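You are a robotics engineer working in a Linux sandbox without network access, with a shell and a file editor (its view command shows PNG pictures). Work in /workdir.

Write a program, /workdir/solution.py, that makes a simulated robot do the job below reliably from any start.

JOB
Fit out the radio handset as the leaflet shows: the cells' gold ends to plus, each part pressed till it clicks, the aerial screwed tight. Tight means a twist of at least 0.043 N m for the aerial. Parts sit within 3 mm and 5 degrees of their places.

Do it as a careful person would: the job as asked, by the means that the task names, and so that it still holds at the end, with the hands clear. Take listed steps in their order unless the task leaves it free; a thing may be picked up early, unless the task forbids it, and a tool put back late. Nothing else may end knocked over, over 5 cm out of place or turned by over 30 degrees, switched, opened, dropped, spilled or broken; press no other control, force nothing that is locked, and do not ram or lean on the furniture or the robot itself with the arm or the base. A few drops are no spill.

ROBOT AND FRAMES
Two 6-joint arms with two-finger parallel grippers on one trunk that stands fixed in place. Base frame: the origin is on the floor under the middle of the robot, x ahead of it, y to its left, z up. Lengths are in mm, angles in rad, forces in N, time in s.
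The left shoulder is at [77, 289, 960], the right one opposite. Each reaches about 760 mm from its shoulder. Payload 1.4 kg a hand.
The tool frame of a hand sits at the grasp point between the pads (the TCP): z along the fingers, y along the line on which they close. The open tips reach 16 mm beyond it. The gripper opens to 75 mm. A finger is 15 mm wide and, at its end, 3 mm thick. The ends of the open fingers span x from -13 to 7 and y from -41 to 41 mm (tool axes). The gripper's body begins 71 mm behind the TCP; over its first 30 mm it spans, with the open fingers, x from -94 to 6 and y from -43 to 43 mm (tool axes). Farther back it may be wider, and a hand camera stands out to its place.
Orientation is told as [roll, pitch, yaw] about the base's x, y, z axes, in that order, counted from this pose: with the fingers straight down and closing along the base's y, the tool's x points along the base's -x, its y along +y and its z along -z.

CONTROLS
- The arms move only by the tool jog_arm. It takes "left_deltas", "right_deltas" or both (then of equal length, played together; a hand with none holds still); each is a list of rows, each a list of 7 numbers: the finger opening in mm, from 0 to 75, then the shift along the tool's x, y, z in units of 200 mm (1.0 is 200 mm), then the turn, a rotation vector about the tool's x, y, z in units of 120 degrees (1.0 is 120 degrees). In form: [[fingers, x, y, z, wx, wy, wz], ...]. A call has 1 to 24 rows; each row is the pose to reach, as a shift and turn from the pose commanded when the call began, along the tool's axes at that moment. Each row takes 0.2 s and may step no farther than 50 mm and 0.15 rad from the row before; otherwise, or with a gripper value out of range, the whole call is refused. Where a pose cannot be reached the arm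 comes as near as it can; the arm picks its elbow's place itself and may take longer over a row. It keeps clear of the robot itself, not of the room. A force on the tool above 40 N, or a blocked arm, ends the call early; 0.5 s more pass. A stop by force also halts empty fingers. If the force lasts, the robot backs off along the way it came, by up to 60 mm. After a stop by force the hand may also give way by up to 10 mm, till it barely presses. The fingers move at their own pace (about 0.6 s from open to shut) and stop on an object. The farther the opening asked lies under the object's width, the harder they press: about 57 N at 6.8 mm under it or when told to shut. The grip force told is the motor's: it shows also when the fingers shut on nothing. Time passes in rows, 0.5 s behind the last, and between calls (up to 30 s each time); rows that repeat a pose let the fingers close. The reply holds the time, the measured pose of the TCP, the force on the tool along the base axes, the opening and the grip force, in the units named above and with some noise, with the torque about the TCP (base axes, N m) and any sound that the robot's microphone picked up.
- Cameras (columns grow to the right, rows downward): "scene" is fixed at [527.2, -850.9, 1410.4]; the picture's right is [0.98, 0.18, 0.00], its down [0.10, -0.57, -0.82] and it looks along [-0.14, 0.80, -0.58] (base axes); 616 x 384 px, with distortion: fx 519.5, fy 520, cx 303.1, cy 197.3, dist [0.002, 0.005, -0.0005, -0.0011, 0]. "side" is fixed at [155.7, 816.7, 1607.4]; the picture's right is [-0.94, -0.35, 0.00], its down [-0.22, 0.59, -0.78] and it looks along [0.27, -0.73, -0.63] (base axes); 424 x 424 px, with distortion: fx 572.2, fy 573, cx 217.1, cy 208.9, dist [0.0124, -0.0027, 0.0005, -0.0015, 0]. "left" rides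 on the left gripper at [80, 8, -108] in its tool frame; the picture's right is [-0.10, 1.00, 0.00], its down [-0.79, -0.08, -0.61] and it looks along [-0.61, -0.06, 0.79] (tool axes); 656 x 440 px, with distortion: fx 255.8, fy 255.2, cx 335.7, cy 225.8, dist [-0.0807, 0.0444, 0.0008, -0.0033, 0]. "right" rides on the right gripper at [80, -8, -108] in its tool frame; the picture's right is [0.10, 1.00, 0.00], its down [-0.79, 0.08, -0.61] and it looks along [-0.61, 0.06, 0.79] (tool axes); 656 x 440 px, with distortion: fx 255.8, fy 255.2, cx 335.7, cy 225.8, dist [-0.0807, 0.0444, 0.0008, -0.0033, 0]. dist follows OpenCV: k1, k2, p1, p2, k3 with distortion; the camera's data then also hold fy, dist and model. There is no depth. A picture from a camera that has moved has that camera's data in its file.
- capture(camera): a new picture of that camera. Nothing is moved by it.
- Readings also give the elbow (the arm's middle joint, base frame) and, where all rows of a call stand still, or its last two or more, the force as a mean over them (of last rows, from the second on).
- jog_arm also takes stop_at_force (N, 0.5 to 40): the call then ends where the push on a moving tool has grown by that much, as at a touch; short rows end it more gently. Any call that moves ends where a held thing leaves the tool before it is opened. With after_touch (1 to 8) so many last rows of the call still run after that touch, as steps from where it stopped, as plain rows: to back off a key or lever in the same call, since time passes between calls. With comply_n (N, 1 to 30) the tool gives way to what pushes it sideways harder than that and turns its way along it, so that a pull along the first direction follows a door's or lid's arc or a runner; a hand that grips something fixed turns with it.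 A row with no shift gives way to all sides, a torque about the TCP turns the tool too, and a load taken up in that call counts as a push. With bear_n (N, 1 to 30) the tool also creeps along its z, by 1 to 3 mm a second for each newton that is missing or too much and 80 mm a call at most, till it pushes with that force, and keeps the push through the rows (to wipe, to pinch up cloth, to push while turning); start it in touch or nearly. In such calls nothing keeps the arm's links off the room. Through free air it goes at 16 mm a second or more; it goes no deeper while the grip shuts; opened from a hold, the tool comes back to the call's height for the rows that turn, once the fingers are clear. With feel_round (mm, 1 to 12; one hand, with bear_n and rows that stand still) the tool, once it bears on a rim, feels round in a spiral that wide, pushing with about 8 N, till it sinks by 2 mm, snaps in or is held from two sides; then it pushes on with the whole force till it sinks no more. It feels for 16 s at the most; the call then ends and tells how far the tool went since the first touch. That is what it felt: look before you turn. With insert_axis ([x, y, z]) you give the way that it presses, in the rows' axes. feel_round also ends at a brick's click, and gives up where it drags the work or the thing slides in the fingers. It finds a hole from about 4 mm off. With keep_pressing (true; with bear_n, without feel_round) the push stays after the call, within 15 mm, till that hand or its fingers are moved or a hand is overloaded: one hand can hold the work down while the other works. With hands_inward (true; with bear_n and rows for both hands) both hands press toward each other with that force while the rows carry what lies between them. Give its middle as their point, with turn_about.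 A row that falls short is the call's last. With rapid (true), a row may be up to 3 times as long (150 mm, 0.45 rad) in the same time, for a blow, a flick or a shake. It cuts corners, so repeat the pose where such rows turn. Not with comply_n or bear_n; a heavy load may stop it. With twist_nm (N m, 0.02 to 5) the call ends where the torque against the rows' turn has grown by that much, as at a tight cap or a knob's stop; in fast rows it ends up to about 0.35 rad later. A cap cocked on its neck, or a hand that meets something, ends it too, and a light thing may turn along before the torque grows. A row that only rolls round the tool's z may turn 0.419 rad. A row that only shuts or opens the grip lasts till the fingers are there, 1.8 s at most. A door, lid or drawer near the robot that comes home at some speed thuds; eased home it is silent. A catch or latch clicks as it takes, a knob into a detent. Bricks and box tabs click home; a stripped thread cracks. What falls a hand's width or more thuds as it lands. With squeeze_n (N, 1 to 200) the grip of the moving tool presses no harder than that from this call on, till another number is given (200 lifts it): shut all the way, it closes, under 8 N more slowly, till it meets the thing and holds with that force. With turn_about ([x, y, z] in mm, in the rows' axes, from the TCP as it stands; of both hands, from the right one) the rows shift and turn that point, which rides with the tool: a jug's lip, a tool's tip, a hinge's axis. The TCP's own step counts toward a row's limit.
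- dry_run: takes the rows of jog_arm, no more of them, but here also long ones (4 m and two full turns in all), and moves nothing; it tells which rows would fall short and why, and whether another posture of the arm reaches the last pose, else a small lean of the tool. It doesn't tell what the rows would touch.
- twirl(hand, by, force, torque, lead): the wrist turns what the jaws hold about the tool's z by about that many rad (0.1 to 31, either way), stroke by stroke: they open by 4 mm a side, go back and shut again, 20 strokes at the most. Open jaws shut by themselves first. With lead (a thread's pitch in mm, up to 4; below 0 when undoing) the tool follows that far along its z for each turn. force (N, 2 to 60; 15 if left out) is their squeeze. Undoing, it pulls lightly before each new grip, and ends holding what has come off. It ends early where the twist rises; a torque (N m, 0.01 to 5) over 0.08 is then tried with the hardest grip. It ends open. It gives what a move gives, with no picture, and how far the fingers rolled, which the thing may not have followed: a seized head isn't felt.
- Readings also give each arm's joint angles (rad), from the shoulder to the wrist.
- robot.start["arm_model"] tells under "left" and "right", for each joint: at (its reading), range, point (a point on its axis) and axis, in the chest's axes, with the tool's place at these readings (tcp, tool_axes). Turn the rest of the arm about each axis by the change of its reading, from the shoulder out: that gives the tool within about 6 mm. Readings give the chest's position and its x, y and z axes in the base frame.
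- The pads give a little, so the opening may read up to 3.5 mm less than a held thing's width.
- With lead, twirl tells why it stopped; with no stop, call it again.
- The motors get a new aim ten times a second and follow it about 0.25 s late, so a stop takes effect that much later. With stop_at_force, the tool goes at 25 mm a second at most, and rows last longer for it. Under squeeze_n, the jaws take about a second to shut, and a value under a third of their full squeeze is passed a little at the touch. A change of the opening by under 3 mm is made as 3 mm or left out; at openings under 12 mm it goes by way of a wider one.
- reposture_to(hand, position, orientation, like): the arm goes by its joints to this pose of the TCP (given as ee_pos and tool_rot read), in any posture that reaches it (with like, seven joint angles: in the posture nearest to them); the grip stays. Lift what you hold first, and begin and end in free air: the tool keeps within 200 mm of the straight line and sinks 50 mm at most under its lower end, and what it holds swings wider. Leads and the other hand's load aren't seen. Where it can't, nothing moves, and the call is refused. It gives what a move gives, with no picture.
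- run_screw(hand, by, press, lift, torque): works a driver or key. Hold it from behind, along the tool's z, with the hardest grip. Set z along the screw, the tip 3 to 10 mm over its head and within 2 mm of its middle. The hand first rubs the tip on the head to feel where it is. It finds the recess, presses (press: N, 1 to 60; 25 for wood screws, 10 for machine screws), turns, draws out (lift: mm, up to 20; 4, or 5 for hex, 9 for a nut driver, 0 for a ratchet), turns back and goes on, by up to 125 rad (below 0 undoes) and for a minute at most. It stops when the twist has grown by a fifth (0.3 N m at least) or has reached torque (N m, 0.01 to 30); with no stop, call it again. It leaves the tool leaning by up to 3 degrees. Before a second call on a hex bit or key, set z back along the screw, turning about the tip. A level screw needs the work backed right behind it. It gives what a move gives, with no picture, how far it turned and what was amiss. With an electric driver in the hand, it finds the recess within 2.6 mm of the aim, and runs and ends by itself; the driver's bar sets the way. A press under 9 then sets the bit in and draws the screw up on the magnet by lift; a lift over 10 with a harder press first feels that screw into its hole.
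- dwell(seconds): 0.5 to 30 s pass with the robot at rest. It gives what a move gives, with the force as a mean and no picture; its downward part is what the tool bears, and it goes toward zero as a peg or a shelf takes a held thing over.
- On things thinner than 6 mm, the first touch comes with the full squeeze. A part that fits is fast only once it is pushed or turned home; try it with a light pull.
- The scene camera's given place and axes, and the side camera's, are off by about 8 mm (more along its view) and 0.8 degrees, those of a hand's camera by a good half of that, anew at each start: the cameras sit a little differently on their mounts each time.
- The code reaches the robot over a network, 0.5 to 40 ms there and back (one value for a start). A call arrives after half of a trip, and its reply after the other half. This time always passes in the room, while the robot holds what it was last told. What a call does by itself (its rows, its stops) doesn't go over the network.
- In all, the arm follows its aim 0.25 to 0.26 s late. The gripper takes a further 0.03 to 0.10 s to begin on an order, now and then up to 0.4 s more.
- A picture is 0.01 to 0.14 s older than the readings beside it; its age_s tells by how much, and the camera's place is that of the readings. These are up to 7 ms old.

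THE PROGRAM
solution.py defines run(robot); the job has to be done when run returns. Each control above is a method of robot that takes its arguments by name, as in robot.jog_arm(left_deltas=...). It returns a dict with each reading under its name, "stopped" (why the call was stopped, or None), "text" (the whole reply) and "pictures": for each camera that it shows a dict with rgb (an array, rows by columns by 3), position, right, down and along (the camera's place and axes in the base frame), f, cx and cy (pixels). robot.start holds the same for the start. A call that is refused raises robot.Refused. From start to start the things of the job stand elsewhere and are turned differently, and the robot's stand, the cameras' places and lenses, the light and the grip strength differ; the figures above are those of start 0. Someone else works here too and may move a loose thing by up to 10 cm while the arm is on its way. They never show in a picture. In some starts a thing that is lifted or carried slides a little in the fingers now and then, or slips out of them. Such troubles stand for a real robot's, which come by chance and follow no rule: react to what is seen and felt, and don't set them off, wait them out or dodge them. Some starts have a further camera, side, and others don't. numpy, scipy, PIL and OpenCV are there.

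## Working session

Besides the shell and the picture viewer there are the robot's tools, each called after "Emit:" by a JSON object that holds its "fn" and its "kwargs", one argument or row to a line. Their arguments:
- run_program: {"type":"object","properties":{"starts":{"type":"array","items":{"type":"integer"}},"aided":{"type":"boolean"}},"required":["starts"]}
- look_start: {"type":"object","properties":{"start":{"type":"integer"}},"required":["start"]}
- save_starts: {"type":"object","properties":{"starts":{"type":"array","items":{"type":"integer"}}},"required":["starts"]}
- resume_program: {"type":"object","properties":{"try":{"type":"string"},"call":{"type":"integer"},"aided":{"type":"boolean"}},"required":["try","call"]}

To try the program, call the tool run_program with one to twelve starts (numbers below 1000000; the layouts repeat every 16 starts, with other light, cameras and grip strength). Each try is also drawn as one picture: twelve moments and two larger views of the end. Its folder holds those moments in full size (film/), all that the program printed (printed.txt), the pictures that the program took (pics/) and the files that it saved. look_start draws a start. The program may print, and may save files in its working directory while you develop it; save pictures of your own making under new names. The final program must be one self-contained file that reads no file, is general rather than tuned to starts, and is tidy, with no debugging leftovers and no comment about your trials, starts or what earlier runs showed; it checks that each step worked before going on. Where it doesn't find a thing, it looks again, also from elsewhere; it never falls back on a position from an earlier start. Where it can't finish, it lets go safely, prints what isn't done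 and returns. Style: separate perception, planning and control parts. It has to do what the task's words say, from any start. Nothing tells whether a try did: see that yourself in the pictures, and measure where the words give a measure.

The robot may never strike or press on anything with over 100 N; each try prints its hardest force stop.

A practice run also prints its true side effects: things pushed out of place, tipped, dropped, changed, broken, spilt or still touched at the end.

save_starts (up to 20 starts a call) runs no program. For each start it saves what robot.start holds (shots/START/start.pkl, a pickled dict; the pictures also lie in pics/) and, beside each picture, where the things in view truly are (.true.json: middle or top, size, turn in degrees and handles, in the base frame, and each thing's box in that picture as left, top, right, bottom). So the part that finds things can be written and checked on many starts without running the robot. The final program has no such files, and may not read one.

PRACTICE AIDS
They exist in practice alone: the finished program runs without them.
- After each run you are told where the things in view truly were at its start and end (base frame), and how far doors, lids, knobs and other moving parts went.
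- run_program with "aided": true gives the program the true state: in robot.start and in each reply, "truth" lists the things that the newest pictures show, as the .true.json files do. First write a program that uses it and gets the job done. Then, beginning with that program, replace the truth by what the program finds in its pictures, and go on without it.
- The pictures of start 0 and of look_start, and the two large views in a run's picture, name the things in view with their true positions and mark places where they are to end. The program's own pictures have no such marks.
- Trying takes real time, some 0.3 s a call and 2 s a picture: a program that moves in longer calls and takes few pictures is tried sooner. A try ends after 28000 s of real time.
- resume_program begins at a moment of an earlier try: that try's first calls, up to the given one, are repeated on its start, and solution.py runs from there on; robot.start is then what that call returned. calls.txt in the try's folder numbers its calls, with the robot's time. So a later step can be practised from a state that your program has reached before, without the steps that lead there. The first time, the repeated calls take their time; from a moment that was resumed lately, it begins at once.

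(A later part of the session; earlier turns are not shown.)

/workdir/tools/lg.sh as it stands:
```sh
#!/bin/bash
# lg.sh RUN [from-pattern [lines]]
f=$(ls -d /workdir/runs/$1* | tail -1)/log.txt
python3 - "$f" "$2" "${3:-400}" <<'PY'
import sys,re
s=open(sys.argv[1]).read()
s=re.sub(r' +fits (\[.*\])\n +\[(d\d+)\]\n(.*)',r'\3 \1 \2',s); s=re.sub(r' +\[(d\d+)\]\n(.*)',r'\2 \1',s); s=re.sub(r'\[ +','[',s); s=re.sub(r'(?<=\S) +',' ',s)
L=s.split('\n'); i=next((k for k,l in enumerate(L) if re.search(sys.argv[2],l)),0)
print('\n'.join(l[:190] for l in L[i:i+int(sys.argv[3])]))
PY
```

```bash
cd /workdir && cat src/25_calibration.py src/26_parts.py src/27_room.py src/30_survey.py
```

```text
# ======================================================================================
# Perception: where the hands truly are
# ======================================================================================

BACKLASH = np.array([3.4, 1.0, 0.3, 0.8, 1.8, 1.1]) / 1000
WRIST_SAG = 0.009
# the end of the finger on the tool's +y side, with y counted from its pad
FINGER_END = np.array([[6.1, 0.1, 15.3], [6.1, 2.9, 15.3], [-4.9, 0.1, 15.3], [-18.5, 0.1, 0.0],
                       [7.0, 0.1, -13.0], [7.0, 7.2, -13.0]])


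class ArmModel:
    """Turns an arm's motor angles into the true poses of its tool and camera."""

    # how large the errors of the joints' zeros, of the camera's mount and of the arm's base tend to be
    DOUBTS = ([0.025, 0.012, 0.012, 0.05, 0.05, 0.06] + [4, 4, 4, 0.007, 0.007, 0.007]
              + [2, 2, 2, 0.012, 0.012, 1e-5])

    def __init__(self, side, told_mount, errors=np.zeros(18)):
        foot = pose(position=ARM_BASE * (1, SIDES[side], 1))
        self.side, self.told_mount, self.errors, self.zeros = side, told_mount, errors, errors[..., :6]
        self.mount = told_mount @ twist(errors[..., 6:12])
        self.base = foot @ twist(errors[..., 12:]) @ inverse(foot)

    @staticmethod
    def bending(q, drive):
        """How far the links lie from their motors, which last drove them in these directions."""
        sag = WRIST_SAG * np.sin(q[..., 1:4].sum(-1, keepdims=True)) * np.eye(6)[3]
        return sag - BACKLASH * drive

    def joints(self, motors, drive):
        return motors + self.zeros + self.bending(motors, drive)

    def motors(self, joints, drive=0.0):
        return joints - self.zeros - self.bending(joints, drive)

    def tool(self, joints):
        return self.base @ forward(self.side, joints)

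    def camera(self, motors, drive):
        return self.tool(self.joints(motors, drive)) @ self.mount

    def solve(self, tool):
        return backward(self.side, inverse(self.base) @ tool)

    def room(self, joints):
        return joint_room(self.motors(joints))


# a posture, and the camera's pose toward the handset with the information on it
Sighting = collections.namedtuple("Sighting", "side motors drive camera information")


def weigher(information, sigmas):
    """Matrix that scales an error to standard deviations, given further independent noise."""
    return np.linalg.cholesky(np.linalg.inv(np.linalg.inv(information + 1e-6 * np.eye(6))
                                            + np.diag(np.square(sigmas)))).T


def measure_mount(views, mount, opening):
    """The tool's pose in its camera's frame by the finger ends in the views, and the information on it."""
    view = views[0].repainted(np.percentile([view.rgb for view in views], 70, axis=0))
    finger = FINGER_END + (0, opening / 2, 0)
    tool, met, information = fit_outline([view], [("black", finger), ("black", finger * (1, -1, 1))],
                                         inverse(mount), spread([5] * 3, [0.01] * 3), 8)
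    return (tool, information) if met > 0.4 else None


def sight_handset(shots):
    return [Sighting(side, motors, drive, *found) for side, motors, drive, view in shots
            if (found := find_handset(view))]


def mean_handset(models, sightings, table=None):
    """The pose of the handset, flat on the table, on which the sightings agree."""
    poses = np.array([models[s.side].camera(s.motors, s.drive) @ inverse(s.camera) for s in sightings])
    x, y, z = np.median(poses[:, :3, 3], 0)
    return shift(x, y, table or z) @ turn(Z, np.angle(np.exp(1j * heading_of(poses)).sum()))


def calibrate(models, sightings, fingers):
    """Fits the arms' errors to their views of the handset and of their own fingers.

    Returns the new models, the handset's pose and the typical misfit in standard deviations."""
    rough = mean_handset(models, sightings)
    sightings = [s._replace(information=weigher(s.information, [0.3] * 3 + [0.001] * 3)) for s in sightings]

    def unpack(xs):
        handset = rough @ pose(position=xs[..., :3]) @ turn(Z, xs[..., 3])
        return handset, {side: ArmModel(side, models[side].told_mount, xs[..., 4 + 18 * k:22 + 18 * k])
                         for k, side in enumerate(SIDES)}

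    def residuals(xs):
        (handset, fitted), out = unpack(xs[:, None]), []
        for side, model in fitted.items():
            if seen := [np.array(column) for column in zip(*(s[1:] for s in sightings if s.side == side))]:
                misfit = untwist(inverse(handset @ seen[2]) @ model.camera(*seen[:2]))
                out.append(seen[3] @ misfit[..., None])
            if fingers.get(side):
                tool, information = fingers[side]
                misfit = untwist(pose(position=-tool[:3, 3]) @ inverse(pose(tool[:3, :3]) @ model.mount))
                out.append(misfit @ weigher(information, [0.15] * 3 + [0.003] * 3).T)
        return np.hstack([errors.reshape(len(xs), -1) for errors in out])

    sigmas = np.array([50, 50, 50, 0.2] + 2 * ArmModel.DOUBTS)
    x, _, errors = robust_fit(residuals, 0 * sigmas, 1e-4 * sigmas, spread(sigmas), rounds=12)
    handset, fitted = unpack(x)
    return fitted, handset, np.percentile(np.abs(errors), 80)


def place_handset(view, camera, information, rough, table, doubt):
    """The pose of the handset in the frame of a view, from the camera's pose toward it and from
    its lying flat on the table within doubt mm of a rough pose."""
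    weights = weigher(information, [0.02] * 3 + [1e-4] * 3)
    rough = shift(*rough[:2, 3], table) @ turn(Z, heading_of(rough))

    def residuals(xs):
        return untwist(inverse(rough @ twist(xs) @ camera) @ view.pose) @ weights.T

    prior = spread([doubt, doubt, 0.8, 0.006, 0.006, doubt / 120])
    first = untwist(inverse(rough) @ view.pose @ inverse(camera))
    return rough @ twist(robust_fit(residuals, first, [0.01] * 3 + [1e-4] * 3, prior, rounds=5)[0])


# ======================================================================================
# Perception: the loose parts. A part's frame lies at its middle, turned like the handset's
# when the part is in its seat.
# ======================================================================================

class Kind:
    """A sort of thing: its convex, coloured pieces and the ways it can rest on a level top."""

    def __init__(self, name, pieces, rests, axis=None):
        self.name, self.pieces, self.axis = name, pieces, axis
        self.solids = [points for _, points in pieces]
        self.points = np.vstack(self.solids)
        self.half = np.abs(self.points).max(0)
        self.rests = [shift(z=-apply(T, self.points)[:, 2].min()) @ T for T in rests]

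    def foot(self, T):
        return apply(T, self.points)[..., 2].min(-1)


def lying(points):
    return points[:, [2, 0, 1]]


def knob(colour):
    return Kind(colour + " knob", [(colour, lathe((-10.1, 7.2), (9.0, 7.2))),
                                   (colour, lathe((4.9, 8.75), (9.3, 8.75), (10.1, 7.95)))],
                [np.eye(4), turn(X, np.pi), turn(X, np.pi / 2 - 0.1)], Z)


CELL = Kind("cell", [("green", lying(lathe((-24.5, 7), (8, 7)))), ("gold", lying(lathe((8, 7), (24.5, 7))))],
            [np.eye(4)], X)
COVER = Kind("cover", [("black", block((-32.4, 32.4), (-26.9, 26.9), (-11.25, 11.25)))], [np.eye(4)])
CRYSTAL = Kind("crystal", [("orange", block((-8, 8), (-4, 4), (-12, 12)))],
               [turn(X, np.pi / 2), np.eye(4), turn(Y, np.pi / 2)])
RED_KNOB, BLUE_KNOB = knob("red"), knob("blue")
AERIAL = Kind("aerial", [("dark", lathe((-50, 7.25), (-23.3, 7.25), (-18, 2.8))),
                         ("dark", lathe((44.3, 3.3), (49, 3.3), (50, 2.3))), (None, lathe((-18, 2.4), (44, 2.4)))],
              [np.eye(4), turn(X, np.pi / 2 + 0.055)], Z)
HOLDER = Kind("holder", [("wood", block((-38, 38), (-75, 75), (-4, 4)))], [np.eye(4)])


def showing(view, colour, points):
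    """For each point 1 where the view shows this colour, 0 where another, NaN where nothing."""
    pixels = view.project(points).reshape(-1, 2)
    inside = view.inside(pixels)
    columns, rows = np.int32(np.where(inside[:, None], pixels + 0.5, 0)).T
    seen = inside & (view.blind_to(colour)[rows, columns] == 0)
    return np.where(seen, view.mask(colour)[rows, columns] / 255, np.nan).reshape(points.shape[:-1])


def mean_seen(values, axis):
    """Mean of the values that are not NaN, taken lower where they are few."""
    return np.nansum(values, axis) / (np.isfinite(values).sum(axis) + 0.3)


def blob_spots(views, kind, table):
    """Places where the views agree on a patch as coloured and as large as the kind's first piece."""
    colour, points = kind.pieces[0]
    sizes = np.sort(np.ptp(points, axis=0))
    least, most = 0.3 * sizes[0] * sizes[1], 2.6 * sizes[1] * sizes[2]
    heights, tracks = table + np.arange(2.0, 70.0, 3.0), []
    for view in views:
        _, _, stats, middles = cv2.connectedComponentsWithStats(view.mask(colour) & ~view.hidden)
        areas, middles = stats[1:, 4][stats[1:, 4] > 15], middles[1:][stats[1:, 4] > 15]
        if len(areas):
            track = np.stack([view.on_level(middles, height) for height in heights], 1)
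            local = apply(inverse(view.pose), track[:, 3])
            areas = areas * local[:, 2] ** 3 / np.linalg.norm(local, axis=1) / view.focal.prod()
            tracks += list(track[(areas > least) & (areas < most) & (np.linalg.norm(local, axis=1) < 700)])
    if not tracks:
        return []
    tracks = np.array(tracks)
    agreed = mean_seen(np.array([showing(view, colour, tracks) for view in views]), 0)
    weights = (agreed >= agreed.max(1, keepdims=True) - 0.03) * np.exp(-(heights - table) / 30)
    places = (tracks * weights[..., None]).sum(1) / weights.sum(1, keepdims=True)
    places, spots = places[agreed.max(1) > 0.55], []
    while len(places):
        near = np.linalg.norm(places[:, None] - places, axis=-1) < 6 + 0.25 * sizes[2]
        group = near[near.sum(1).argmax()]
        spots.append(np.median(places[group], 0))
        places = places[~group]
    return spots


def clear_views(views, kind, T, count=8):
    """The nearest views in which most of a thing at pose T would show."""
    points = apply(T, kind.points)
    views = [view for view in views if np.isfinite(showing(view, kind.pieces[0][0], points)).mean() > 0.6]
    return sorted(views, key=lambda view: np.linalg.norm(view.pose[:3, 3] - T[:3, 3]))[:count]


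def filling(views, pieces, poses):
    """How well the pieces' colours fill their shapes at each of these poses."""
    shares = []
    for colour, points in filter(operator.itemgetter(0), pieces):
        points = points[::max(1, len(points) // 12)]
        inner = np.vstack([points.mean(0) + share * (points - points.mean(0)) for share in (0.4, 0.8)])
        shares.append(mean_seen(np.array([showing(view, colour, apply(poses, inner)) for view in views]), (0, 2)))
    return 0.5 * (np.mean(shares, 0) + np.min(shares, 0))


def settled(kind, T, levels):
    """The nearest pose in which the thing rests on one of these levels, if there is one nearby."""
    for rest, level in itertools.product(kind.rests, levels):
        up, wanted = T[2, :3], rest[2, :3]
        if kind.axis is None:
            wanted = np.abs(wanted) * np.where(up < 0, -1, 1)
        else:
            along = wanted @ kind.axis
            wanted = along * kind.axis + np.sqrt(max(1 - along ** 2, 0)) * unit(up - (up @ kind.axis) * kind.axis)
        if up @ wanted > np.cos(0.13) and T[2, 3] - level - rest[2, 3] < 4:
            level_pose = T @ turn(np.cross(wanted, up), 1.0)
            level_pose[2, 3] = level + rest[2, 3]
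            return level_pose
    return None


def refine_part(views, kind, guess, levels):
    """Fits a part that lies about at the guessed pose. Returns its pose and how well it matched."""
    views, reach = clear_views(views, kind, guess), max(6.0, 0.25 * kind.half[:2].max())
    if not views:
        return guess, 0.0
    T, met, _ = fit_outline(views, kind.pieces, guess, spread([reach, reach, 2.0], [0.05, 0.05, 0.3]), reach, 1.0)
    level_pose = settled(kind, T, levels)
    if level_pose is not None:
        T, met, _ = fit_outline(views, kind.pieces, level_pose, spread([3, 3, 0.3], [0.003, 0.003, 0.1]), 3.0, 1.0)
    return T, met * min(1.0, filling(views, kind.pieces, T[None])[0] / 0.75)


def guesses(views, kind, spot, rest, levels):
    """The likeliest poses of a thing that rests in a given way with its first piece near a spot."""
    upright = kind.axis is not None and abs(rest[2, :3] @ kind.axis) > 0.9
    turns = turn(Z, np.linspace(0, 2 * np.pi, 1 if upright else 36, endpoint=False))
    turned = pose(position=spot) @ turns @ pose(rest[:3, :3]) @ pose(position=-kind.pieces[0][1].mean(0))
    lifts = np.array(levels) - kind.foot(turned[0])
    for lift in [*lifts[(lifts > -12) & (lifts < 14)], *[0.0] * int(lifts.max() < -3)]:
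        poses = pose(position=block((-3, 0, 3), (-3, 0, 3), (lift,)))[:, None] @ turned
        fills = filling(views, kind.pieces, poses.reshape(-1, 4, 4)).reshape(poses.shape[:2])
        best = fills.max(0).argmax()
        for k in [best, (best + 9) % 36] if kind.axis is None else [best]:
            if fills[:, k].max() > max(0.45, fills.max() - 0.15):
                yield poses[fills[:, k].argmax(), k]


def find_parts(views, kind, levels, least=0.45):
    """Poses of all things of a kind in the views, the best match first; levels start with the table's."""
    found = []
    for spot in blob_spots(views, kind, levels[0]):
        near = clear_views(views, kind, pose(position=spot))
        for index, rest in enumerate(kind.rests if near else ()):
            fits = [refine_part(views, kind, guess, levels) for guess in guesses(near, kind, spot, rest, levels)]
            found += [(T, met - 0.04 * (index > 0)) for T, met in fits]
    kept = []
    for T, met in sorted(found, key=lambda fit: -fit[1]):
        if met > least and all(np.linalg.norm((T - other)[:3, 3]) > 13 for other, _ in kept):
            kept.append((T, met))
    return kept


def visible_share(view, kind, T):
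    """How much of a part at pose T the view would show."""
    colour, points = kind.pieces[0]
    points = np.vstack([points, (points + points.mean(0)) / 2])
    return np.isfinite(showing(view, colour, apply(T, points))).mean()


def spot_part(view, kind, rough, doubt):
    """The pose of a part that rests within doubt mm of a rough pose, from one near view; None if it is not there."""
    T, match, _ = fit_outline([view], kind.pieces, rough, spread([doubt, doubt, 0.6, 0.003, 0.003, doubt / 40]),
                              2 + 1.2 * doubt)
    seen = match > 0.45 and visible_share(view, kind, T) > 0.55 and filling([view], kind.pieces[:1], T[None])[0] > 0.3
    return T if seen else None


def fit_held_part(view, kind, held, slides):
    """How well a held part fits the view, its pose, and whether it has slipped. It is taken to sit about at held
    unless it fits far better after a slide in these directions or a swing between the pads."""
    play = np.diag(np.square([0.6, 0.4, 0.6, 0.01, 0.015, 0.01]))
    slips = np.array([np.append(2.5 * slide * (1, 0, 1), np.zeros(3)) for slide in slides]
                     + [0.05 * np.append(np.cross(Y, held[:3, 3] - 10 * Z), Y)])
    T, match, _ = fit_outline([view], kind.pieces, held, np.linalg.inv(play), 2.0)
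    fits = [(match, T, False)]
    for reach in (3.0, 7.0, 12.0):
        T, match, _ = fit_outline([view], kind.pieces, held, np.linalg.inv(play + slips.T @ slips), reach)
        fits.append((match - 0.15 - 0.01 * np.linalg.norm((T - held)[:3, 3]), T, True))
    #D log("      fits", [round(float(f[0]), 2) for f in fits])
    return max(fits, key=operator.itemgetter(0))


def spot_held_part(view, mount, kind, held, slides):
    """A held part's pose in the tool frame, and whether it has slipped; None if it does not show."""
    match, T, slipped = fit_held_part(view.placed(mount), kind, held, slides)
    return (T, slipped) if match > 0.35 else None


def find_held_part(view, mount, kind, held, down):
    """The pose in the tool frame of a part that has slid far down between the pads; None if it does not show."""
    view, pad = view.placed(mount), np.array([0.0, 0.0, TIP - 6])
    slid = pose(position=np.arange(0, 2 * kind.half.max(), 3.0)[:, None] * unit(down * (1, 0, 1))) @ held
    swings = pose(position=pad) @ turn(Y, np.radians(np.arange(-45, 46, 3))) @ pose(position=-pad)
    poses = (swings[:, None] @ slid).reshape(-1, 4, 4)
    fills = filling([view], kind.pieces[:1], poses) + 0.3 * filling([view], kind.pieces, poses)
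    match, T, _ = max((fit_held_part(view, kind, guess, [down]) for guess in poses[np.argsort(-fills)[:6]]),
                      key=operator.itemgetter(0))
    return T if match > 0.45 else None


# ======================================================================================
# Perception: what else stands on the table
# ======================================================================================

Box = collections.namedtuple("Box", "pose half")


def spanned(T, *spans):
    """The box with these spans along the axes of a pose."""
    spans = np.array(spans, float)
    return Box(T @ pose(position=spans.mean(1)), np.ptp(spans, axis=1) / 2)


def textured_points(views):
    """Places of the marks that two views have in common."""
    sift, matcher, marked, points = cv2.SIFT_create(700), cv2.BFMatcher(), [], [np.zeros((0, 3))]
    for view in views:
        marks, looks = sift.detectAndCompute(np.uint8(np.clip(200 * view.grey, 0, 255)), ~view.hidden)
        if len(marks) > 2:
            marked.append((view.pose[:3, 3], unit(view.rays([m.pt for m in marks]) @ view.pose[:3, :3].T), looks))
    for (eye, rays, looks), (other_eye, other_rays, other_looks) in itertools.combinations(marked, 2):
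        pairs = np.array([(a.queryIdx, a.trainIdx) for a, b in matcher.knnMatch(looks, other_looks, k=2)
                          if a.distance < 0.75 * b.distance], int).reshape(-1, 2)
        u, v, base = rays[pairs[:, 0]], other_rays[pairs[:, 1]], other_eye - eye
        cosine = (u * v).sum(1)
        sine2 = np.maximum(1 - cosine ** 2, 1e-9)
        near, far = (u @ base - cosine * (v @ base)) / sine2, (cosine * (u @ base) - v @ base) / sine2
        first, second = eye + near[:, None] * u, other_eye + far[:, None] * v
        good = (sine2 > 0.03) & (np.minimum(near, far) > 80) & (near < 800) & (np.linalg.norm(first - second, axis=1) < 5)
        points.append((first + second)[good] / 2)
    return np.vstack(points)


def find_leaflet(views, table, rng):
    """A box round the leaflet that leans back behind the parts, or None if none shows."""
    points = textured_points(views)
    points = points[(points[:, 2] > table + 12) & (points[:, 2] < table + 320)]
    points = points[np.unique(np.round(points / 6), axis=0, return_index=True)[1]]
    if len(points) < 30:
        return None
    corners = points[rng.integers(len(points), size=(3, 3000))]
    normals = unit(np.cross(corners[1] - corners[0], corners[2] - corners[0]))
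    near = np.abs(normals @ points.T - (normals * corners[0]).sum(1, keepdims=True)) < 4
    support = near.sum(1) * (np.linalg.norm(normals[:, :2], axis=1) > 0.7)
    if support.max() < max(30, 0.1 * len(points)):
        return None
    near = near[support.argmax()]
    for _ in range(3):
        middle = points[near].mean(0)
        normal = np.linalg.svd(points[near] - middle, full_matrices=False)[2][2]
        near = np.abs((points - middle) @ normal) < 5
    normal = normal * np.sign(normal[2])
    along = unit(np.cross(Z, normal))
    up = np.cross(normal, along)
    left, right = np.percentile((points[near] - middle) @ along, (1, 99))
    more = max(45.0, 440 - (right - left))
    foot = pose(np.column_stack([along, up, normal]), middle + up * (table - middle[2]) / up[2])
    return spanned(foot, (left - more, right + more), (0, 320), (-80, 3))


def paleness(views, height, step):
    """A grid over the table at some height, and the share of the views that show its points pale."""
    xs, ys = np.arange(100, 850, step), np.arange(-800, 600, step)
    grid = np.stack([*np.meshgrid(xs, ys, indexing="ij"), np.full((len(xs), len(ys)), height)], -1)
    pale = np.array([showing(view, "pale", grid) for view in views])
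    return grid, np.where(np.isfinite(pale).sum(0) > 2, mean_seen(pale, 0), np.nan)


def within(points, boxes, margin):
    return np.any([(np.abs(apply(inverse(box.pose), points)) <= box.half + margin).all(-1) for box in boxes], 0)


def find_clutter(views, table, known):
    """Boxes round the low things that are not among the known boxes."""
    grid, pale = paleness(views, table + 10, 5.0)
    labels, count = ndimage.label(ndimage.binary_opening((pale < 0.17) & ~within(grid, known, 14), np.ones((3, 3))))
    boxes = []
    for label in range(1, count + 1):
        middle, size, angle = cv2.minAreaRect(np.float32(grid[labels == label][:, :2]))
        if max(size) < 170:
            boxes.append(Box(shift(*middle, table + 18) @ turn(Z, np.radians(angle)), np.append(size, 28) / 2 + 4))
    return boxes


def find_ground(views, table, known):
    """Points of the table top near the known boxes that lie well away from its edges."""
    grid, pale = paleness(views, table, 10.0)
    top = ndimage.binary_fill_holes((pale > 0.6) | within(grid, known, 12))
    return grid[(ndimage.distance_transform_edt(top, sampling=10.0) > 45) & within(grid, known, 110)]


# ======================================================================================
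# Planning: where to look from
# ======================================================================================

LEVERS = np.array([450.0, 450.0, 380.0, 260.0, 240.0, 220.0])  # mm that the hand sweeps for each rad


def hand_pose(position, heading=0.0, lean=0.0, bank=0.0):
    """Tool pose with the camera behind a heading and the fingers leaning toward it from straight down."""
    return pose(position=position) @ turn(Z, heading) @ turn(Y, -lean) @ turn(X, bank) @ pose(FINGERS_DOWN)


def park_pose(side):
    return hand_pose((320.0, 310.0 * SIDES[side], 1085.0), lean=0.55)


def survey_poses(side):
    """High poses that together show the table in front of an arm."""
    sign = SIDES[side]
    return [hand_pose((x, sign * y, z), sign * heading, lean) for x, y, z, heading, lean in (
        (400, 190, 1010, 0.0, 0.6), (385, 170, 975, 0.0, 0.25), (310, 150, 965, 0.0, 0.0),
        (310, 20, 965, -0.2, 0.1), (385, 30, 975, -0.2, 0.3), (405, 60, 990, -0.2, 0.55))]


def survey_postures(model, stray, rng):
    """Joint angles for the survey poses, moved at random by up to stray mm."""
    poses = np.array(survey_poses(model.side))
    moved = pose(position=rng.uniform((-stray, -stray, -0.2 * stray), (0.3 * stray, stray, 0), (len(poses), 3))) @ poses
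    moved = model.solve(moved @ turn(Z, rng.uniform(-0.01, 0.01, len(poses)) * stray))
    return np.where(model.room(moved)[:, None] > 0.05, moved, model.solve(poses))


def calibration_postures(model, handset, count, rng):
    """Postures as unlike each other as may be that show the whole handset from a safe height."""
    tries = 6000
    places = handset[:3, 3] + rng.uniform((-170, -150, 175), (15, 150, 240), (tries, 3))
    poses = hand_pose(places, rng.uniform(-np.pi, np.pi, tries), rng.uniform(-0.5, 0.7, tries),
                      rng.uniform(-0.45, 0.45, tries))
    q, cameras = model.solve(poses), poses @ model.mount
    seen = apply(inverse(cameras) @ handset, block((-75, 75), (-40, 45), (FACE,)))
    slopes = seen[..., :2] / seen[..., 2:]
    good = ((model.room(q) > 0.15) & (np.abs(slopes[..., 0]).max(1) < 1.0) & (slopes[..., 1].min(1) > -0.8)
            & (slopes[..., 1].max(1) < -0.08) & (cameras[:, 2, 3] > handset[2, 3] + 210)
            & (cameras[:, 0, 3] < handset[0, 3] + 40) & (SIDES[model.side] * places[:, 1] > -130))
    distance = np.linalg.norm(cameras[:, :3, 3] - handset[:3, 3], axis=1)
    q = q[good][np.argsort(distance[good])[:150]]
    if len(q) == 0:
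        return q
    marks, chosen = np.column_stack([q[:, 0], q[:, 1:4].sum(1), q[:, 4], q[:, 5] / 2]), [0]
    while len(chosen) < min(count, len(q)):
        chosen.append(np.linalg.norm(marks[:, None] - marks[chosen], axis=-1).min(1).argmax())
    return q[chosen][np.argsort(q[chosen, 5])]
```

```bash
cd /workdir && cat tools/st.py tmp/ov.py exp/log.py tools/mk.sh tools/rs.sh tools/ed.py tools/sm.py; ls runs | tail -20; ls runs/041_start14 | head -30; ls runs/041_start14 | wc -l
```

```text
import glob,os,sys
os.chdir('/workdir/tmp')
exec(''.join(open(f).read() for f in sorted(glob.glob('/workdir/src/[0-9]*.py')))+open('/workdir/exp/log.py').read())
print=_print
def state(run,n=None):
    d=sorted(glob.glob(f'/workdir/runs/{run}*'))[-1]
    return load_state(sorted(glob.glob(d+'/s0*.pkl'))[0] if n is None else d+'/s%04d.pkl'%n)
def sv(name,im): cv2.imwrite('/workdir/tmp/%s.png'%name,im[...,::-1])
exec(open('/workdir/tools/st.py').read())
def loadview(f):
    d,Ts=pickle.load(open(f,'rb')); v=View.__new__(View); v.focal,v.centre,v.dist,v.pose=d['focal'],d['centre'],d['dist'],d['pose']; v._paint(np.float32(d['rgb'])); v.hidden=d['hidden']; return v,Ts
def crop(v,c,r=45,z=5,items=()):
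    c=np.int32(c); im=u8(v.rgb)[c[1]-r:c[1]+r,c[0]-r:c[0]+r]; im=cv2.resize(im,None,fx=z,fy=z,interpolation=cv2.INTER_CUBIC)
    for pts,col in items:
        for p in v.project(pts): cv2.circle(im,tuple(((p-c+r+.5)*z-.5).round().astype(int).tolist()),1,col,-1)
    return im


import pickle,os,re,time,sys
np.set_printoptions(precision=1,suppress=True,linewidth=190,floatmode='fixed')
_LOG=open('log.txt','w')
def log(*a):
    _LOG.write(' '.join(str(x) for x in a)+'\n'); _LOG.flush()
_print=print
def print(*a):
    log(*a)
    if not str(a[0]).startswith(' ') or 'TROUBLE' in str(a[0]) or 'look round' in str(a[0]):
        if not str(a[0]).startswith(('FITTED','calibrated')): _print(*a)
def u8(rgb): return (np.clip(rgb/1.25,0,1)**.8*255).astype(np.uint8)
NPIC=[0]
def snap(name,v,items=(),zoom=2):
    im=u8(v.rgb); im=np.where(v.hidden[...,None]>0,np.uint8(im*.8+np.array([30,0,30])),im); im=cv2.resize(im,None,fx=zoom,fy=zoom,interpolation=cv2.INTER_CUBIC)
    for T,pcs in items:
        for col,pl,px,o in outline(v,T,pcs):
            e=edge_offsets(v,col,px,o,3)
            for p,k in zip(px,e): cv2.circle(im,tuple(((p+.5)*zoom-.5).round().astype(int).tolist()),1,(0,255,0) if abs(k)<1.3 else (255,0,255) if k!=k else (255,255,0),-1)
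    NPIC[0]+=1; cv2.imwrite('d%03d_%s.jpg'%(NPIC[0],name),im[...,::-1]); log('      [d%03d]'%NPIC[0])
    pickle.dump((dict(focal=v.focal,centre=v.centre,dist=v.dist,pose=v.pose,hidden=v.hidden,rgb=v.rgb.astype(np.float16)),[T for T,_ in items]),open('d%03d_%s.pkl'%(NPIC[0],name),'wb'))
def deg(T): v=untwist(T); return np.r_[v[:3],np.degrees(v[3:])]
def lean(T): return np.degrees(np.pi-tilt_of(T))*np.sign(-T[2,0]+1e-6)
_get_ready=Bench.get_ready
def get_ready(self):
    _get_ready(self); w=self.world
    pickle.dump(dict(H=w.handset,models={s:(a.model.told_mount,a.model.errors,a.whites) for s,a in self.arms.items()},parts=[p.pose for p in w.parts],holder=w.holder,leaflet=w.leaflet and tuple(w.leaflet),clutter=[tuple(b) for b in w.clutter],ground=w.ground),open('world.pkl','wb'))
Bench.get_ready=get_ready
_TRUTH={}
_look=Arm.look
def look(self):
    cap=self.robot.capture
    class R:
        def __getattr__(s,k): return getattr(robot,k)
        def capture(s,**k):
            r=cap(**k); _TRUTH['t']=r.get('truth') or []; return r
    robot=self.robot; self.robot=R()
    try: return _look(self)
    finally: self.robot=robot
Arm.look=look
def tell(*names):
    t=_TRUTH.get('t',[]); t=t if isinstance(t,list) else t.get('things',[])
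    s=[(x['name'][:8],x['centre'],x.get('yaw'),x.get('tilt')) for x in t if any(n in x['name'] for n in names)]
    if s: log('     T',*s)
import io
class _P(pickle.Pickler):
    def persistent_id(s,o):
        if isinstance(o,Kind): return ('k',o.name)
        if isinstance(o,type) and globals().get(o.__name__) is o and o.__module__==Kind.__module__: return ('c',o.__name__)
        if isinstance(o,Counted): return ('r',0)
        if o is X or o is Y or o is Z: return ('a',int(o.argmax()))
class _U(pickle.Unpickler):
    robot=None
    def persistent_load(s,p):
        if p[0]=='k': return next(k for k in globals().values() if isinstance(k,Kind) and k.name==p[1])
        return globals()[p[1]] if p[0]=='c' else (X,Y,Z)[p[1]] if p[0]=='a' else s.robot
class Counted:
    n=0
    def __init__(s,r): s.r=r; s.start=r.start; s.Refused=r.Refused
    def __getattr__(s,k):
        f=getattr(s.r,k)
        def call(**a):
            Counted.n+=1; return f(**a)
        return call
def save_state(bench,tag=''):
    keep={s:a.reply for s,a in bench.arms.items()}
    for a in bench.arms.values(): a.reply={k:v for k,v in a.reply.items() if k not in('pictures','truth')}
    _P(open('s%04d.pkl'%Counted.n,'wb')).dump(bench); log('  @%d'%Counted.n,tag)
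    for s,a in bench.arms.items(): a.reply=keep[s]
def load_state(f,robot=None):
    u=_U(open(f,'rb')); u.robot=robot; return u.load()
_run=run
def run(robot):
    if 'RESUME' not in globals(): return _run(Counted(robot))
    robot=Counted(robot); Counted.n=RESUME[1]
    b=load_state('/workdir/runs/%s/s%04d.pkl'%RESUME,robot)
    if 'hook' in globals() and hook(b): return
    globals()['Bench']=lambda r:b; b.get_ready=lambda:None
    _save=save_state
    def save(bench,tag=''):
        del b.get_ready; k=globals()['Bench']; globals()['Bench']=type(b); _save(bench,tag); globals()['Bench']=k; b.get_ready=lambda:None
    globals()['save_state']=save
    _run(robot)
def path_report(b,path,balls):
    q=np.vstack([b.arm.joints,path]); q=np.vstack([np.linspace(a,c,12) for a,c in zip(q,q[1:])]); c,r=arm_balls(b.arm.model,q,balls)
    g=clearance(c,r,b.world.boxes(b.load and b.load.part)); return 'gaps %d %d %d | %d'%(g[0],g.min(),g[-1],g[12:24].min())
#!/bin/bash
# usage: mk.sh [dev [extra files...]]  -> solution.py
cd /workdir
if [ "$1" = dev ]; then shift; cat src/[0-9]*.py exp/log.py "$@" | sed 's/#D //' > solution.py
else cat src/[0-9]*.py | grep -v '#D ' > solution.py; fi
python3 -m py_compile solution.py && wc -l solution.py
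#!/bin/bash
# rs.sh TRY CALL [extra] -> dev build that resumes
cd /workdir; echo "RESUME=('$1',$2)" > tmp/resume.py; shift; shift; tools/mk.sh dev tmp/resume.py "$@"
def sub(f,a,b,n=1):
    f='/workdir/src/'+f; s=open(f).read(); assert s.count(a)>=1,(f,a); open(f,'w').write(s.replace(a,b) if n==0 else s.replace(a,b,n))
def between(f,a,b,new):
    f='/workdir/src/'+f; s=open(f).read(); i=s.index(a); j=s.index(b,i+len(a)) if b else len(s); open(f,'w').write(s[:i]+new+s[j:])
import sys,glob,re
for d in sorted(glob.glob('/workdir/runs/%s*'%sys.argv[1]),key=lambda d:int(d.split('start')[1])):
    out=[]; n=0; r=0; p=0; tr=0
    for l in open(d+'/log.txt'):
        if l.startswith('    try'): n+=1
        if 'relay' in l: r+=1
        if l.startswith('  poke'): p+=1
        if ' trim ' in l: tr+=1
        if 'held True' in l: out.append('slid')
        if 'TROUBLE' in l: out.append('!'+l.split('TROUBLE')[1].split(' clock')[0].strip()[:70])
        if 'torques' in l: out.append(re.sub(' +',' ',l.strip()[8:]))
        if l.startswith('FITTED'): out.append('%s:%s'%(l.split()[1][:3],'t%d'%n*(n>0)+'r%d'%r*(r>0)+'p%d'%p*(p>0))); n=r=p=0
        if l.startswith(('Stopped','Not fitted')): out.append(l.strip()[:90])
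    print(d.split('/')[-1],'trims',tr,' '.join(out))
034_start1
035_start1
036_start1
037_start1
038_start10
038_start4
038_start5
038_start7
038_start8
038_start9
039_start9
040_start9
041_start0
041_start11
041_start12
041_start13
041_start14
041_start15
041_start6
042_start13
calls.txt
d001_part.jpg
d001_part.pkl
d002_part.jpg
d002_part.pkl
d003_part.jpg
d003_part.pkl
d004_part.jpg
d004_part.pkl
d005_part.jpg
d005_part.pkl
d006_part.jpg
d006_part.pkl
d007_part.jpg
d007_part.pkl
d008_held.jpg
d008_held.pkl
d009_held.jpg
d009_held.pkl
d010_held.jpg
d010_held.pkl
d011_nohandset.jpg
d011_nohandset.pkl
d012_part.jpg
d012_part.pkl
d013_part.jpg
d013_part.pkl
d014_part.jpg
d014_part.pkl
d015_part.jpg
212
```

```bash
cd /workdir && grep -h calibrated runs/0[34]*/printed.txt | cut -c1-120; df -h /workdir | tail -1; du -sh runs
```

```text
/dev/vda        252G  5.5G   76G   7% /
3.9G	runs
```

```bash
cd /workdir && for d in runs/03[38]* runs/041*; do echo $d $(grep calibrated $d/log.txt | cut -c1-120); done; ls runs/041_start14 | grep -v '^d0' | tr '\n' ' '; ls runs/041_start14/pics | head -8; head -50 runs/041_start14/calls.txt | cut -c1-200
```

```text
runs/033_start1 calibrated 16 misfit 0.79 [518.1 130.8 739.8] -147.10654335612804 [True, True]
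runs/033_start2 calibrated 18 misfit 0.90 [484.6 -79.0 737.7] 149.0518601568125 [True, True]
runs/033_start3 calibrated 19 misfit 1.15 [488.2 109.1 738.3] 7.093051708372725 [True, True]
runs/038_start10 calibrated 18 misfit 0.88 [515.2 -93.7 738.6] 137.56424074351224 [True, True]
runs/038_start4 calibrated 20 misfit 0.80 [467.9 -3.0 742.4] 2.680298312456741 [True, True]
runs/038_start5 calibrated 15 misfit 0.88 [520.9 -72.0 736.2] 138.84830277082818 [True, True]
runs/038_start7 calibrated 23 misfit 0.74 [473.5 37.5 741.1] -88.29663165806632 [True, True]
runs/038_start8 calibrated 23 misfit 0.83 [429.4 46.8 741.9] -87.0354562315861 [True, True]
runs/038_start9 calibrated 21 misfit 1.04 [487.5 -15.9 739.6] -171.48420615630474 [True, True]
runs/041_start0 calibrated 17 misfit 0.86 [521.8 -42.4 736.2] -15.687308753922768 [True, True]
runs/041_start11 calibrated 21 misfit 1.01 [430.6 89.8 740.4] 177.57126224800973 [True, True]
runs/041_start12 calibrated 18 misfit 0.83 [331.0 90.7 741.9] -145.4014856540229 [True, True]
runs/041_start13 calibrated 23 misfit 0.91 [447.1 119.5 740.4] -88.15719741898256 [True, True]
runs/041_start14 calibrated 26 misfit 1.16 [459.1 26.5 743.6] -77.85332037284036 [True, True]
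runs/041_start15 calibrated 17 misfit 1.15 [539.8 62.9 738.1] 170.61118864297146 [True, True]
runs/041_start6 calibrated 25 misfit 1.05 [524.4 143.0 738.0] 91.83064425486305 [True, True]
calls.txt film film.png log.txt pics printed.txt s0073.pkl s0083.pkl s0112.pkl s0135.pkl s0151.pkl s0159.pkl s0179.pkl s0187.pkl s0199.pkl s0208.pkl s0219.pkl s0233.pkl s0258.pkl s0263.pkl s0271.pkl s0300.pkl s0310.pkl s0378.pkl s0386.pkl s0396.pkl s0414.pkl s0424.pkl s0435.pkl s0445.pkl s0453.pkl s0462.pkl s0487.pkl s0495.pkl s0515.pkl s0523.pkl s0526.pkl s0621.pkl s0634.pkl s0658.pkl s0688.pkl s0723.pkl s0819.pkl s0846.pkl s0887.pkl s0920.pkl solution.py world.pkl 000_left.json
000_left.png
000_right.json
000_right.png
000_scene.json
000_scene.png
000_side.json
000_side.png
1 0.8 s reposture_to
2 4.5 s jog_arm
3 5.2 s reposture_to
4 8.9 s jog_arm
5 12.3 s jog_arm
6 14.6 s jog_arm
7 14.6 s capture
8 16.9 s jog_arm
9 16.9 s capture
10 18.7 s jog_arm
11 18.7 s capture
12 21.4 s jog_arm
13 21.4 s capture
14 23.2 s jog_arm
15 23.2 s capture
16 25.6 s jog_arm
17 25.6 s capture
18 27.7 s jog_arm
19 31.0 s jog_arm
20 34.3 s jog_arm
21 36.6 s jog_arm
22 36.6 s capture
23 39.0 s jog_arm
24 39.0 s capture
25 40.8 s jog_arm
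26 40.8 s capture
27 43.5 s jog_arm
28 43.5 s capture
29 45.3 s jog_arm
30 45.3 s capture
31 47.6 s jog_arm
32 47.6 s capture
33 49.8 s jog_arm
34 51.6 s jog_arm
35 56.9 s jog_arm
36 59.6 s jog_arm
37 59.6 s capture
38 65.1 s jog_arm
39 65.8 s jog_arm
40 65.8 s capture
41 69.3 s jog_arm
42 69.3 s capture
43 72.1 s jog_arm
44 72.1 s capture
45 76.8 s jog_arm
46 76.8 s capture
47 80.0 s jog_arm
48 80.0 s capture
49 83.3 s jog_arm
50 83.3 s capture
```

```bash
cd /workdir && tools/lg.sh 041_start14 | grep -v 'held False\|path\| trim \|fits' | cut -c1-170 | head -120
```

```text
calibrated 26 misfit 1.16 [459.1 26.5 743.6] -77.85332037284036 [True, True]
  found cell [([612.0, -45.0, 750.0], 0.88), ([621.0, -158.0, 751.0], 0.76)]
  found cover [([588.0, 119.0, 755.0], 0.89)]
  found crystal [([355.0, 78.0, 747.0], 0.96)]
  found red knob [([515.0, 264.0, 754.0], 1.0)]
  found blue knob [([430.0, 150.0, 754.0], 0.99)]
  found aerial [([514.0, -145.0, 802.0], 1.0)]
  @73 
  take first cell right cost 11.9 lean 37 skew 0.0 opening 70 [612.0 -45.3 750.4]
    part None d001
    part None d002
    part None d003
  TROUBLE the first cell is not where it was clock 169.9
  @83 
  look round 0
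  found cell [([656.0, -133.0, 751.0], 0.78), ([622.0, -157.0, 750.0], 0.75)]
  found cover [([588.0, 118.0, 755.0], 0.94)]
  found crystal [([356.0, 77.0, 747.0], 0.97)]
  found red knob [([514.0, 263.0, 753.0], 1.0)]
  found blue knob [([430.0, 149.0, 753.0], 1.0)]
  found aerial [([514.0, -145.0, 802.0], 0.95)]
  @112 
  take first cell right cost 4.3 lean 30 skew 0.0 opening 34 [621.6 -157.3 750.4]
    part [3.0 -0.6 -1.2 -0.0 0.1 2.1] d004
    part None d005
    part None d006
    part None d007
    width 13.0 of 14.0 [-3.1 -5.2 -1.5 0.4 -0.6 0.5]
  @135 
  deliver first cell seat lean 16 [453.4 24.7 803.0]
    handset moved [-0.1 0.5 1.3 0.0 0.0 -0.1]
    handset moved [-0.4 -0.8 -1.0 0.0 -0.2 0.1]
    in -1 [3.7 0.2 4.5 -0.1 -0.2 -0.2] [-0.5 0.4 1.7] w 12.7 
    3.5 [-4.3 -0.2 4.1 -0.2 0.0 -0.1] [-6.8 -6.4 -0.6] w 12.7 
    -2.0 [-5.1 -0.4 0.4 -0.1 0.0 -0.1] [-0.2 0.2 1.0] w 12.7 
  @151 
  poke first cell left 0.0 lean 8
    handset not seen
    handset moved [11.5 5.4 0.6 0.1 -0.1 -1.1]
  @159 
  poke first cell right 17.0 lean 0
    handset moved [-11.0 -3.9 -0.7 -0.1 0.2 0.9]
    8 [0.0 0.7 -0.2] [3.8 1.8 8.1] snap
FITTED first cell clock 370.0
  @179 
  take second cell right cost 9.9 lean 38 skew 0.6 opening 51 [655.9 -133.0 750.5]
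    part [2.4 -0.8 -0.0 -0.3 -0.2 -0.7] d012
    part [2.3 -1.4 -0.4 -0.0 -0.0 -2.6] d013
  TROUBLE a pose is out of reach clock 382.1
  @187 
  take second cell right cost 11.1 lean 40 skew 0.0 opening 70 [660.5 -135.1 750.1]
    part [-3.1 1.7 1.7 -0.1 -0.0 2.4] d014
    part [-2.0 -1.2 1.0 -0.1 -0.1 -0.9] d015
    part [-1.0 -0.7 0.0 -0.2 -0.1 -1.1] d016
    width 48.9 of 50.0 [-1.7 -0.8 0.5 -0.8 -0.1 -1.0]
  @199 
  deliver second cell relay lean 0 [401.0 -238.1 762.3]
  @208 
  take second cell right cost 1.3 lean 0 skew 0.0 opening 34 [400.3 -240.0 750.6]
    part [0.5 -0.7 0.2 -0.0 -0.1 -0.3] d019
    part None d020
    width 13.0 of 14.0 [0.3 -1.1 2.1 0.2 0.1 0.2]
  @219 
  deliver second cell seat lean 12 [425.7 16.5 801.1]
    handset moved [-1.0 -1.2 0.3 -0.1 0.0 0.1]
    handset moved [0.2 -0.2 -0.2 -0.0 -0.1 0.0]
    in 1 [-2.8 -0.2 4.1 -0.1 -0.1 -0.1] [-0.9 -0.2 1.3] w 13.0 
    3.5 [1.3 -0.5 0.4 -0.3 -0.0 -0.1] [4.7 5.1 -0.2] w 13.0 
    -2.0 [0.5 0.1 -1.3 -0.0 0.4 0.0] [4.2 5.3 1.1] w 13.0 
  @233 
  poke second cell left 0.0 lean 0
    handset moved [8.7 1.8 0.2 0.1 -0.0 -0.5]
    8 [2.1 1.3 3.4] [1.6 -1.3 6.8] 
    14 [1.4 0.5 -1.5] [1.3 1.4 10.7] 
    20 [0.9 0.2 -4.9] [2.5 -0.9 19.6] snap
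FITTED second cell clock 529.6
  @258 
  take cover left cost 2.3 lean 30 skew 0.0 opening 74 [588.3 118.3 754.7]
    part [11.6 -14.7 0.9 -0.0 -0.1 -1.2] d024
  TROUBLE a pose is out of reach clock 533.0
  @263 
  take cover left cost 6.7 lean 38 skew 0.0 opening 74 [599.9 103.6 755.6]
    part None d025
    part None d026
  TROUBLE the cover is not where it was clock 545.0
  @271 
  look round 0
  found cover [([588.0, 118.0, 755.0], 0.97)]
  found crystal [([356.0, 77.0, 747.0], 0.97)]
  found red knob [([514.0, 263.0, 754.0], 1.0)]
  found blue knob [([430.0, 149.0, 754.0], 1.0)]
  found aerial [([514.0, -146.0, 802.0], 0.99)]
  @300 
  take cover left cost 2.4 lean 23 skew 0.0 opening 75 [588.4 118.1 754.8]
    part None d027
    part None d028
  TROUBLE the cover is not where it was clock 618.5
  @310 
  look round 1
  found cover [([590.0, 118.0, 755.0], 0.86)]
  found crystal [([356.0, 76.0, 747.0], 0.95)]
  found red knob [([515.0, 264.0, 753.0], 0.96)]
  found blue knob [([432.0, 149.0, 753.0], 0.98)]
  found aerial [([514.0, -146.0, 802.0], 1.0)]
  @378 
  take cover left cost 4.4 lean 23 skew 0.0 opening 75 [590.0 118.0 755.1]
    part None d029
    part [9.1 -8.2 0.7 -0.0 -0.1 -0.5] d030
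  TROUBLE a pose is out of reach clock 789.5
  @386 
  take cover left cost 8.6 lean 38 skew 0.0 opening 74 [599.1 109.8 755.8]
    part [-0.1 -5.0 0.6 -0.1 -0.1 -0.8] d031
    part None d032
    width 53.3 of 53.8 [-0.2 1.3 -1.1 -0.1 -0.1 0.1]
  @396 
  deliver cover seat lean 37 [436.9 25.6 800.1]
    handset moved [1.4 -1.1 0.6 -0.1 -0.2 -0.1]
    handset moved [-0.6 -0.4 -1.7 -0.2 0.1 -0.1]
    trimmed [1.8 2.2 25.2] [0.0 0.1 0.3] [-1.2 1.1 0.1] w 53.3 
    lowered [0.3 -0.5 14.8] [-0.9 0.9 0.3] [-4.5 3.4 2.1] w 53.3 
```

```bash
cd /workdir && ls exp tools tmp | head -120; ls runs/041_start14/pics | head -70 | tr '\n' ' '; cat runs/041_start14/pics/001*.json
```

```text
exp:
collect.py
dev.py
e1.py
e2.py
e3.py
e4.py
e5.py
e6.py
log.py
survey.py
world.py

tmp:
a.png
b.png
e.py
h.py
left0.png
left1.png
log.txt
o1
o2
oldw
ortho.npy
ov.py
resume.py
right0.png
right1.png
scene0.png
scene1.png
side0.png
side1.png
src_v1
src_v2
st.pkl
st024.pkl
t1.py
world0.pkl
world1.pkl
world10.pkl
world11.pkl
world12.pkl
world13.pkl
world14.pkl
world15.pkl
world2.pkl
world3.pkl
world4.pkl
world5.pkl
world6.pkl
world7.pkl
world8.pkl
world9.pkl

tools:
ae.py
ae2.py
ba0.py
ba1.py
ba2.py
base0.py
base1.py
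base2.py
bay.py
bay2.py
cal0.py
cal1.py
cal2.py
cal3.py
cal4.py
cal5.py
cal6.py
cal7.py
cal8.py
cal9.py
cam.py
col0.py
col1.py
dims.py
ed.py
ih.py
kin0.py
layouts.py
ld.py
lg.sh
lib.py
mk.sh
mo.py
ortho.py
parts0.py
pf0.py
pf1.py
pf2.py
pf3.py
pl0.py
pl1.py
plus.py
rm0.py
rs.sh
sec.py
sec2.py
sm.py
st.py
sv0.py
tips0.py
tips1.py
top.py
v1.py
v2.py
000_left.json 000_left.png 000_right.json 000_right.png 000_scene.json 000_scene.png 000_side.json 000_side.png 009_right.json 009_right.png 011_right.json 011_right.png 014_right.json 014_right.png 016_right.json 016_right.png 018_right.json 018_right.png 021_right.json 021_right.png 028_left.json 028_left.png 030_left.json 030_left.png 032_left.json 032_left.png 035_left.json 035_left.png 037_left.json 037_left.png 039_left.json 039_left.png 046_left.json 046_left.png 050_left.json 050_left.png 052_left.json 052_left.png 055_left.json 055_left.png 057_left.json 057_left.png 060_left.json 060_left.png 062_left.json 062_left.png 065_left.json 065_left.png 073_right.json 073_right.png 076_right.json 076_right.png 078_right.json 078_right.png 081_right.json 081_right.png 083_right.json 083_right.png 086_right.json 086_right.png 088_right.json 088_right.png 091_right.json 091_right.png 095_right.json 095_right.png 097_right.json 097_right.png 099_right.json 099_right.png cat: 'runs/041_start14/pics/001*.json': No such file or directory
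```

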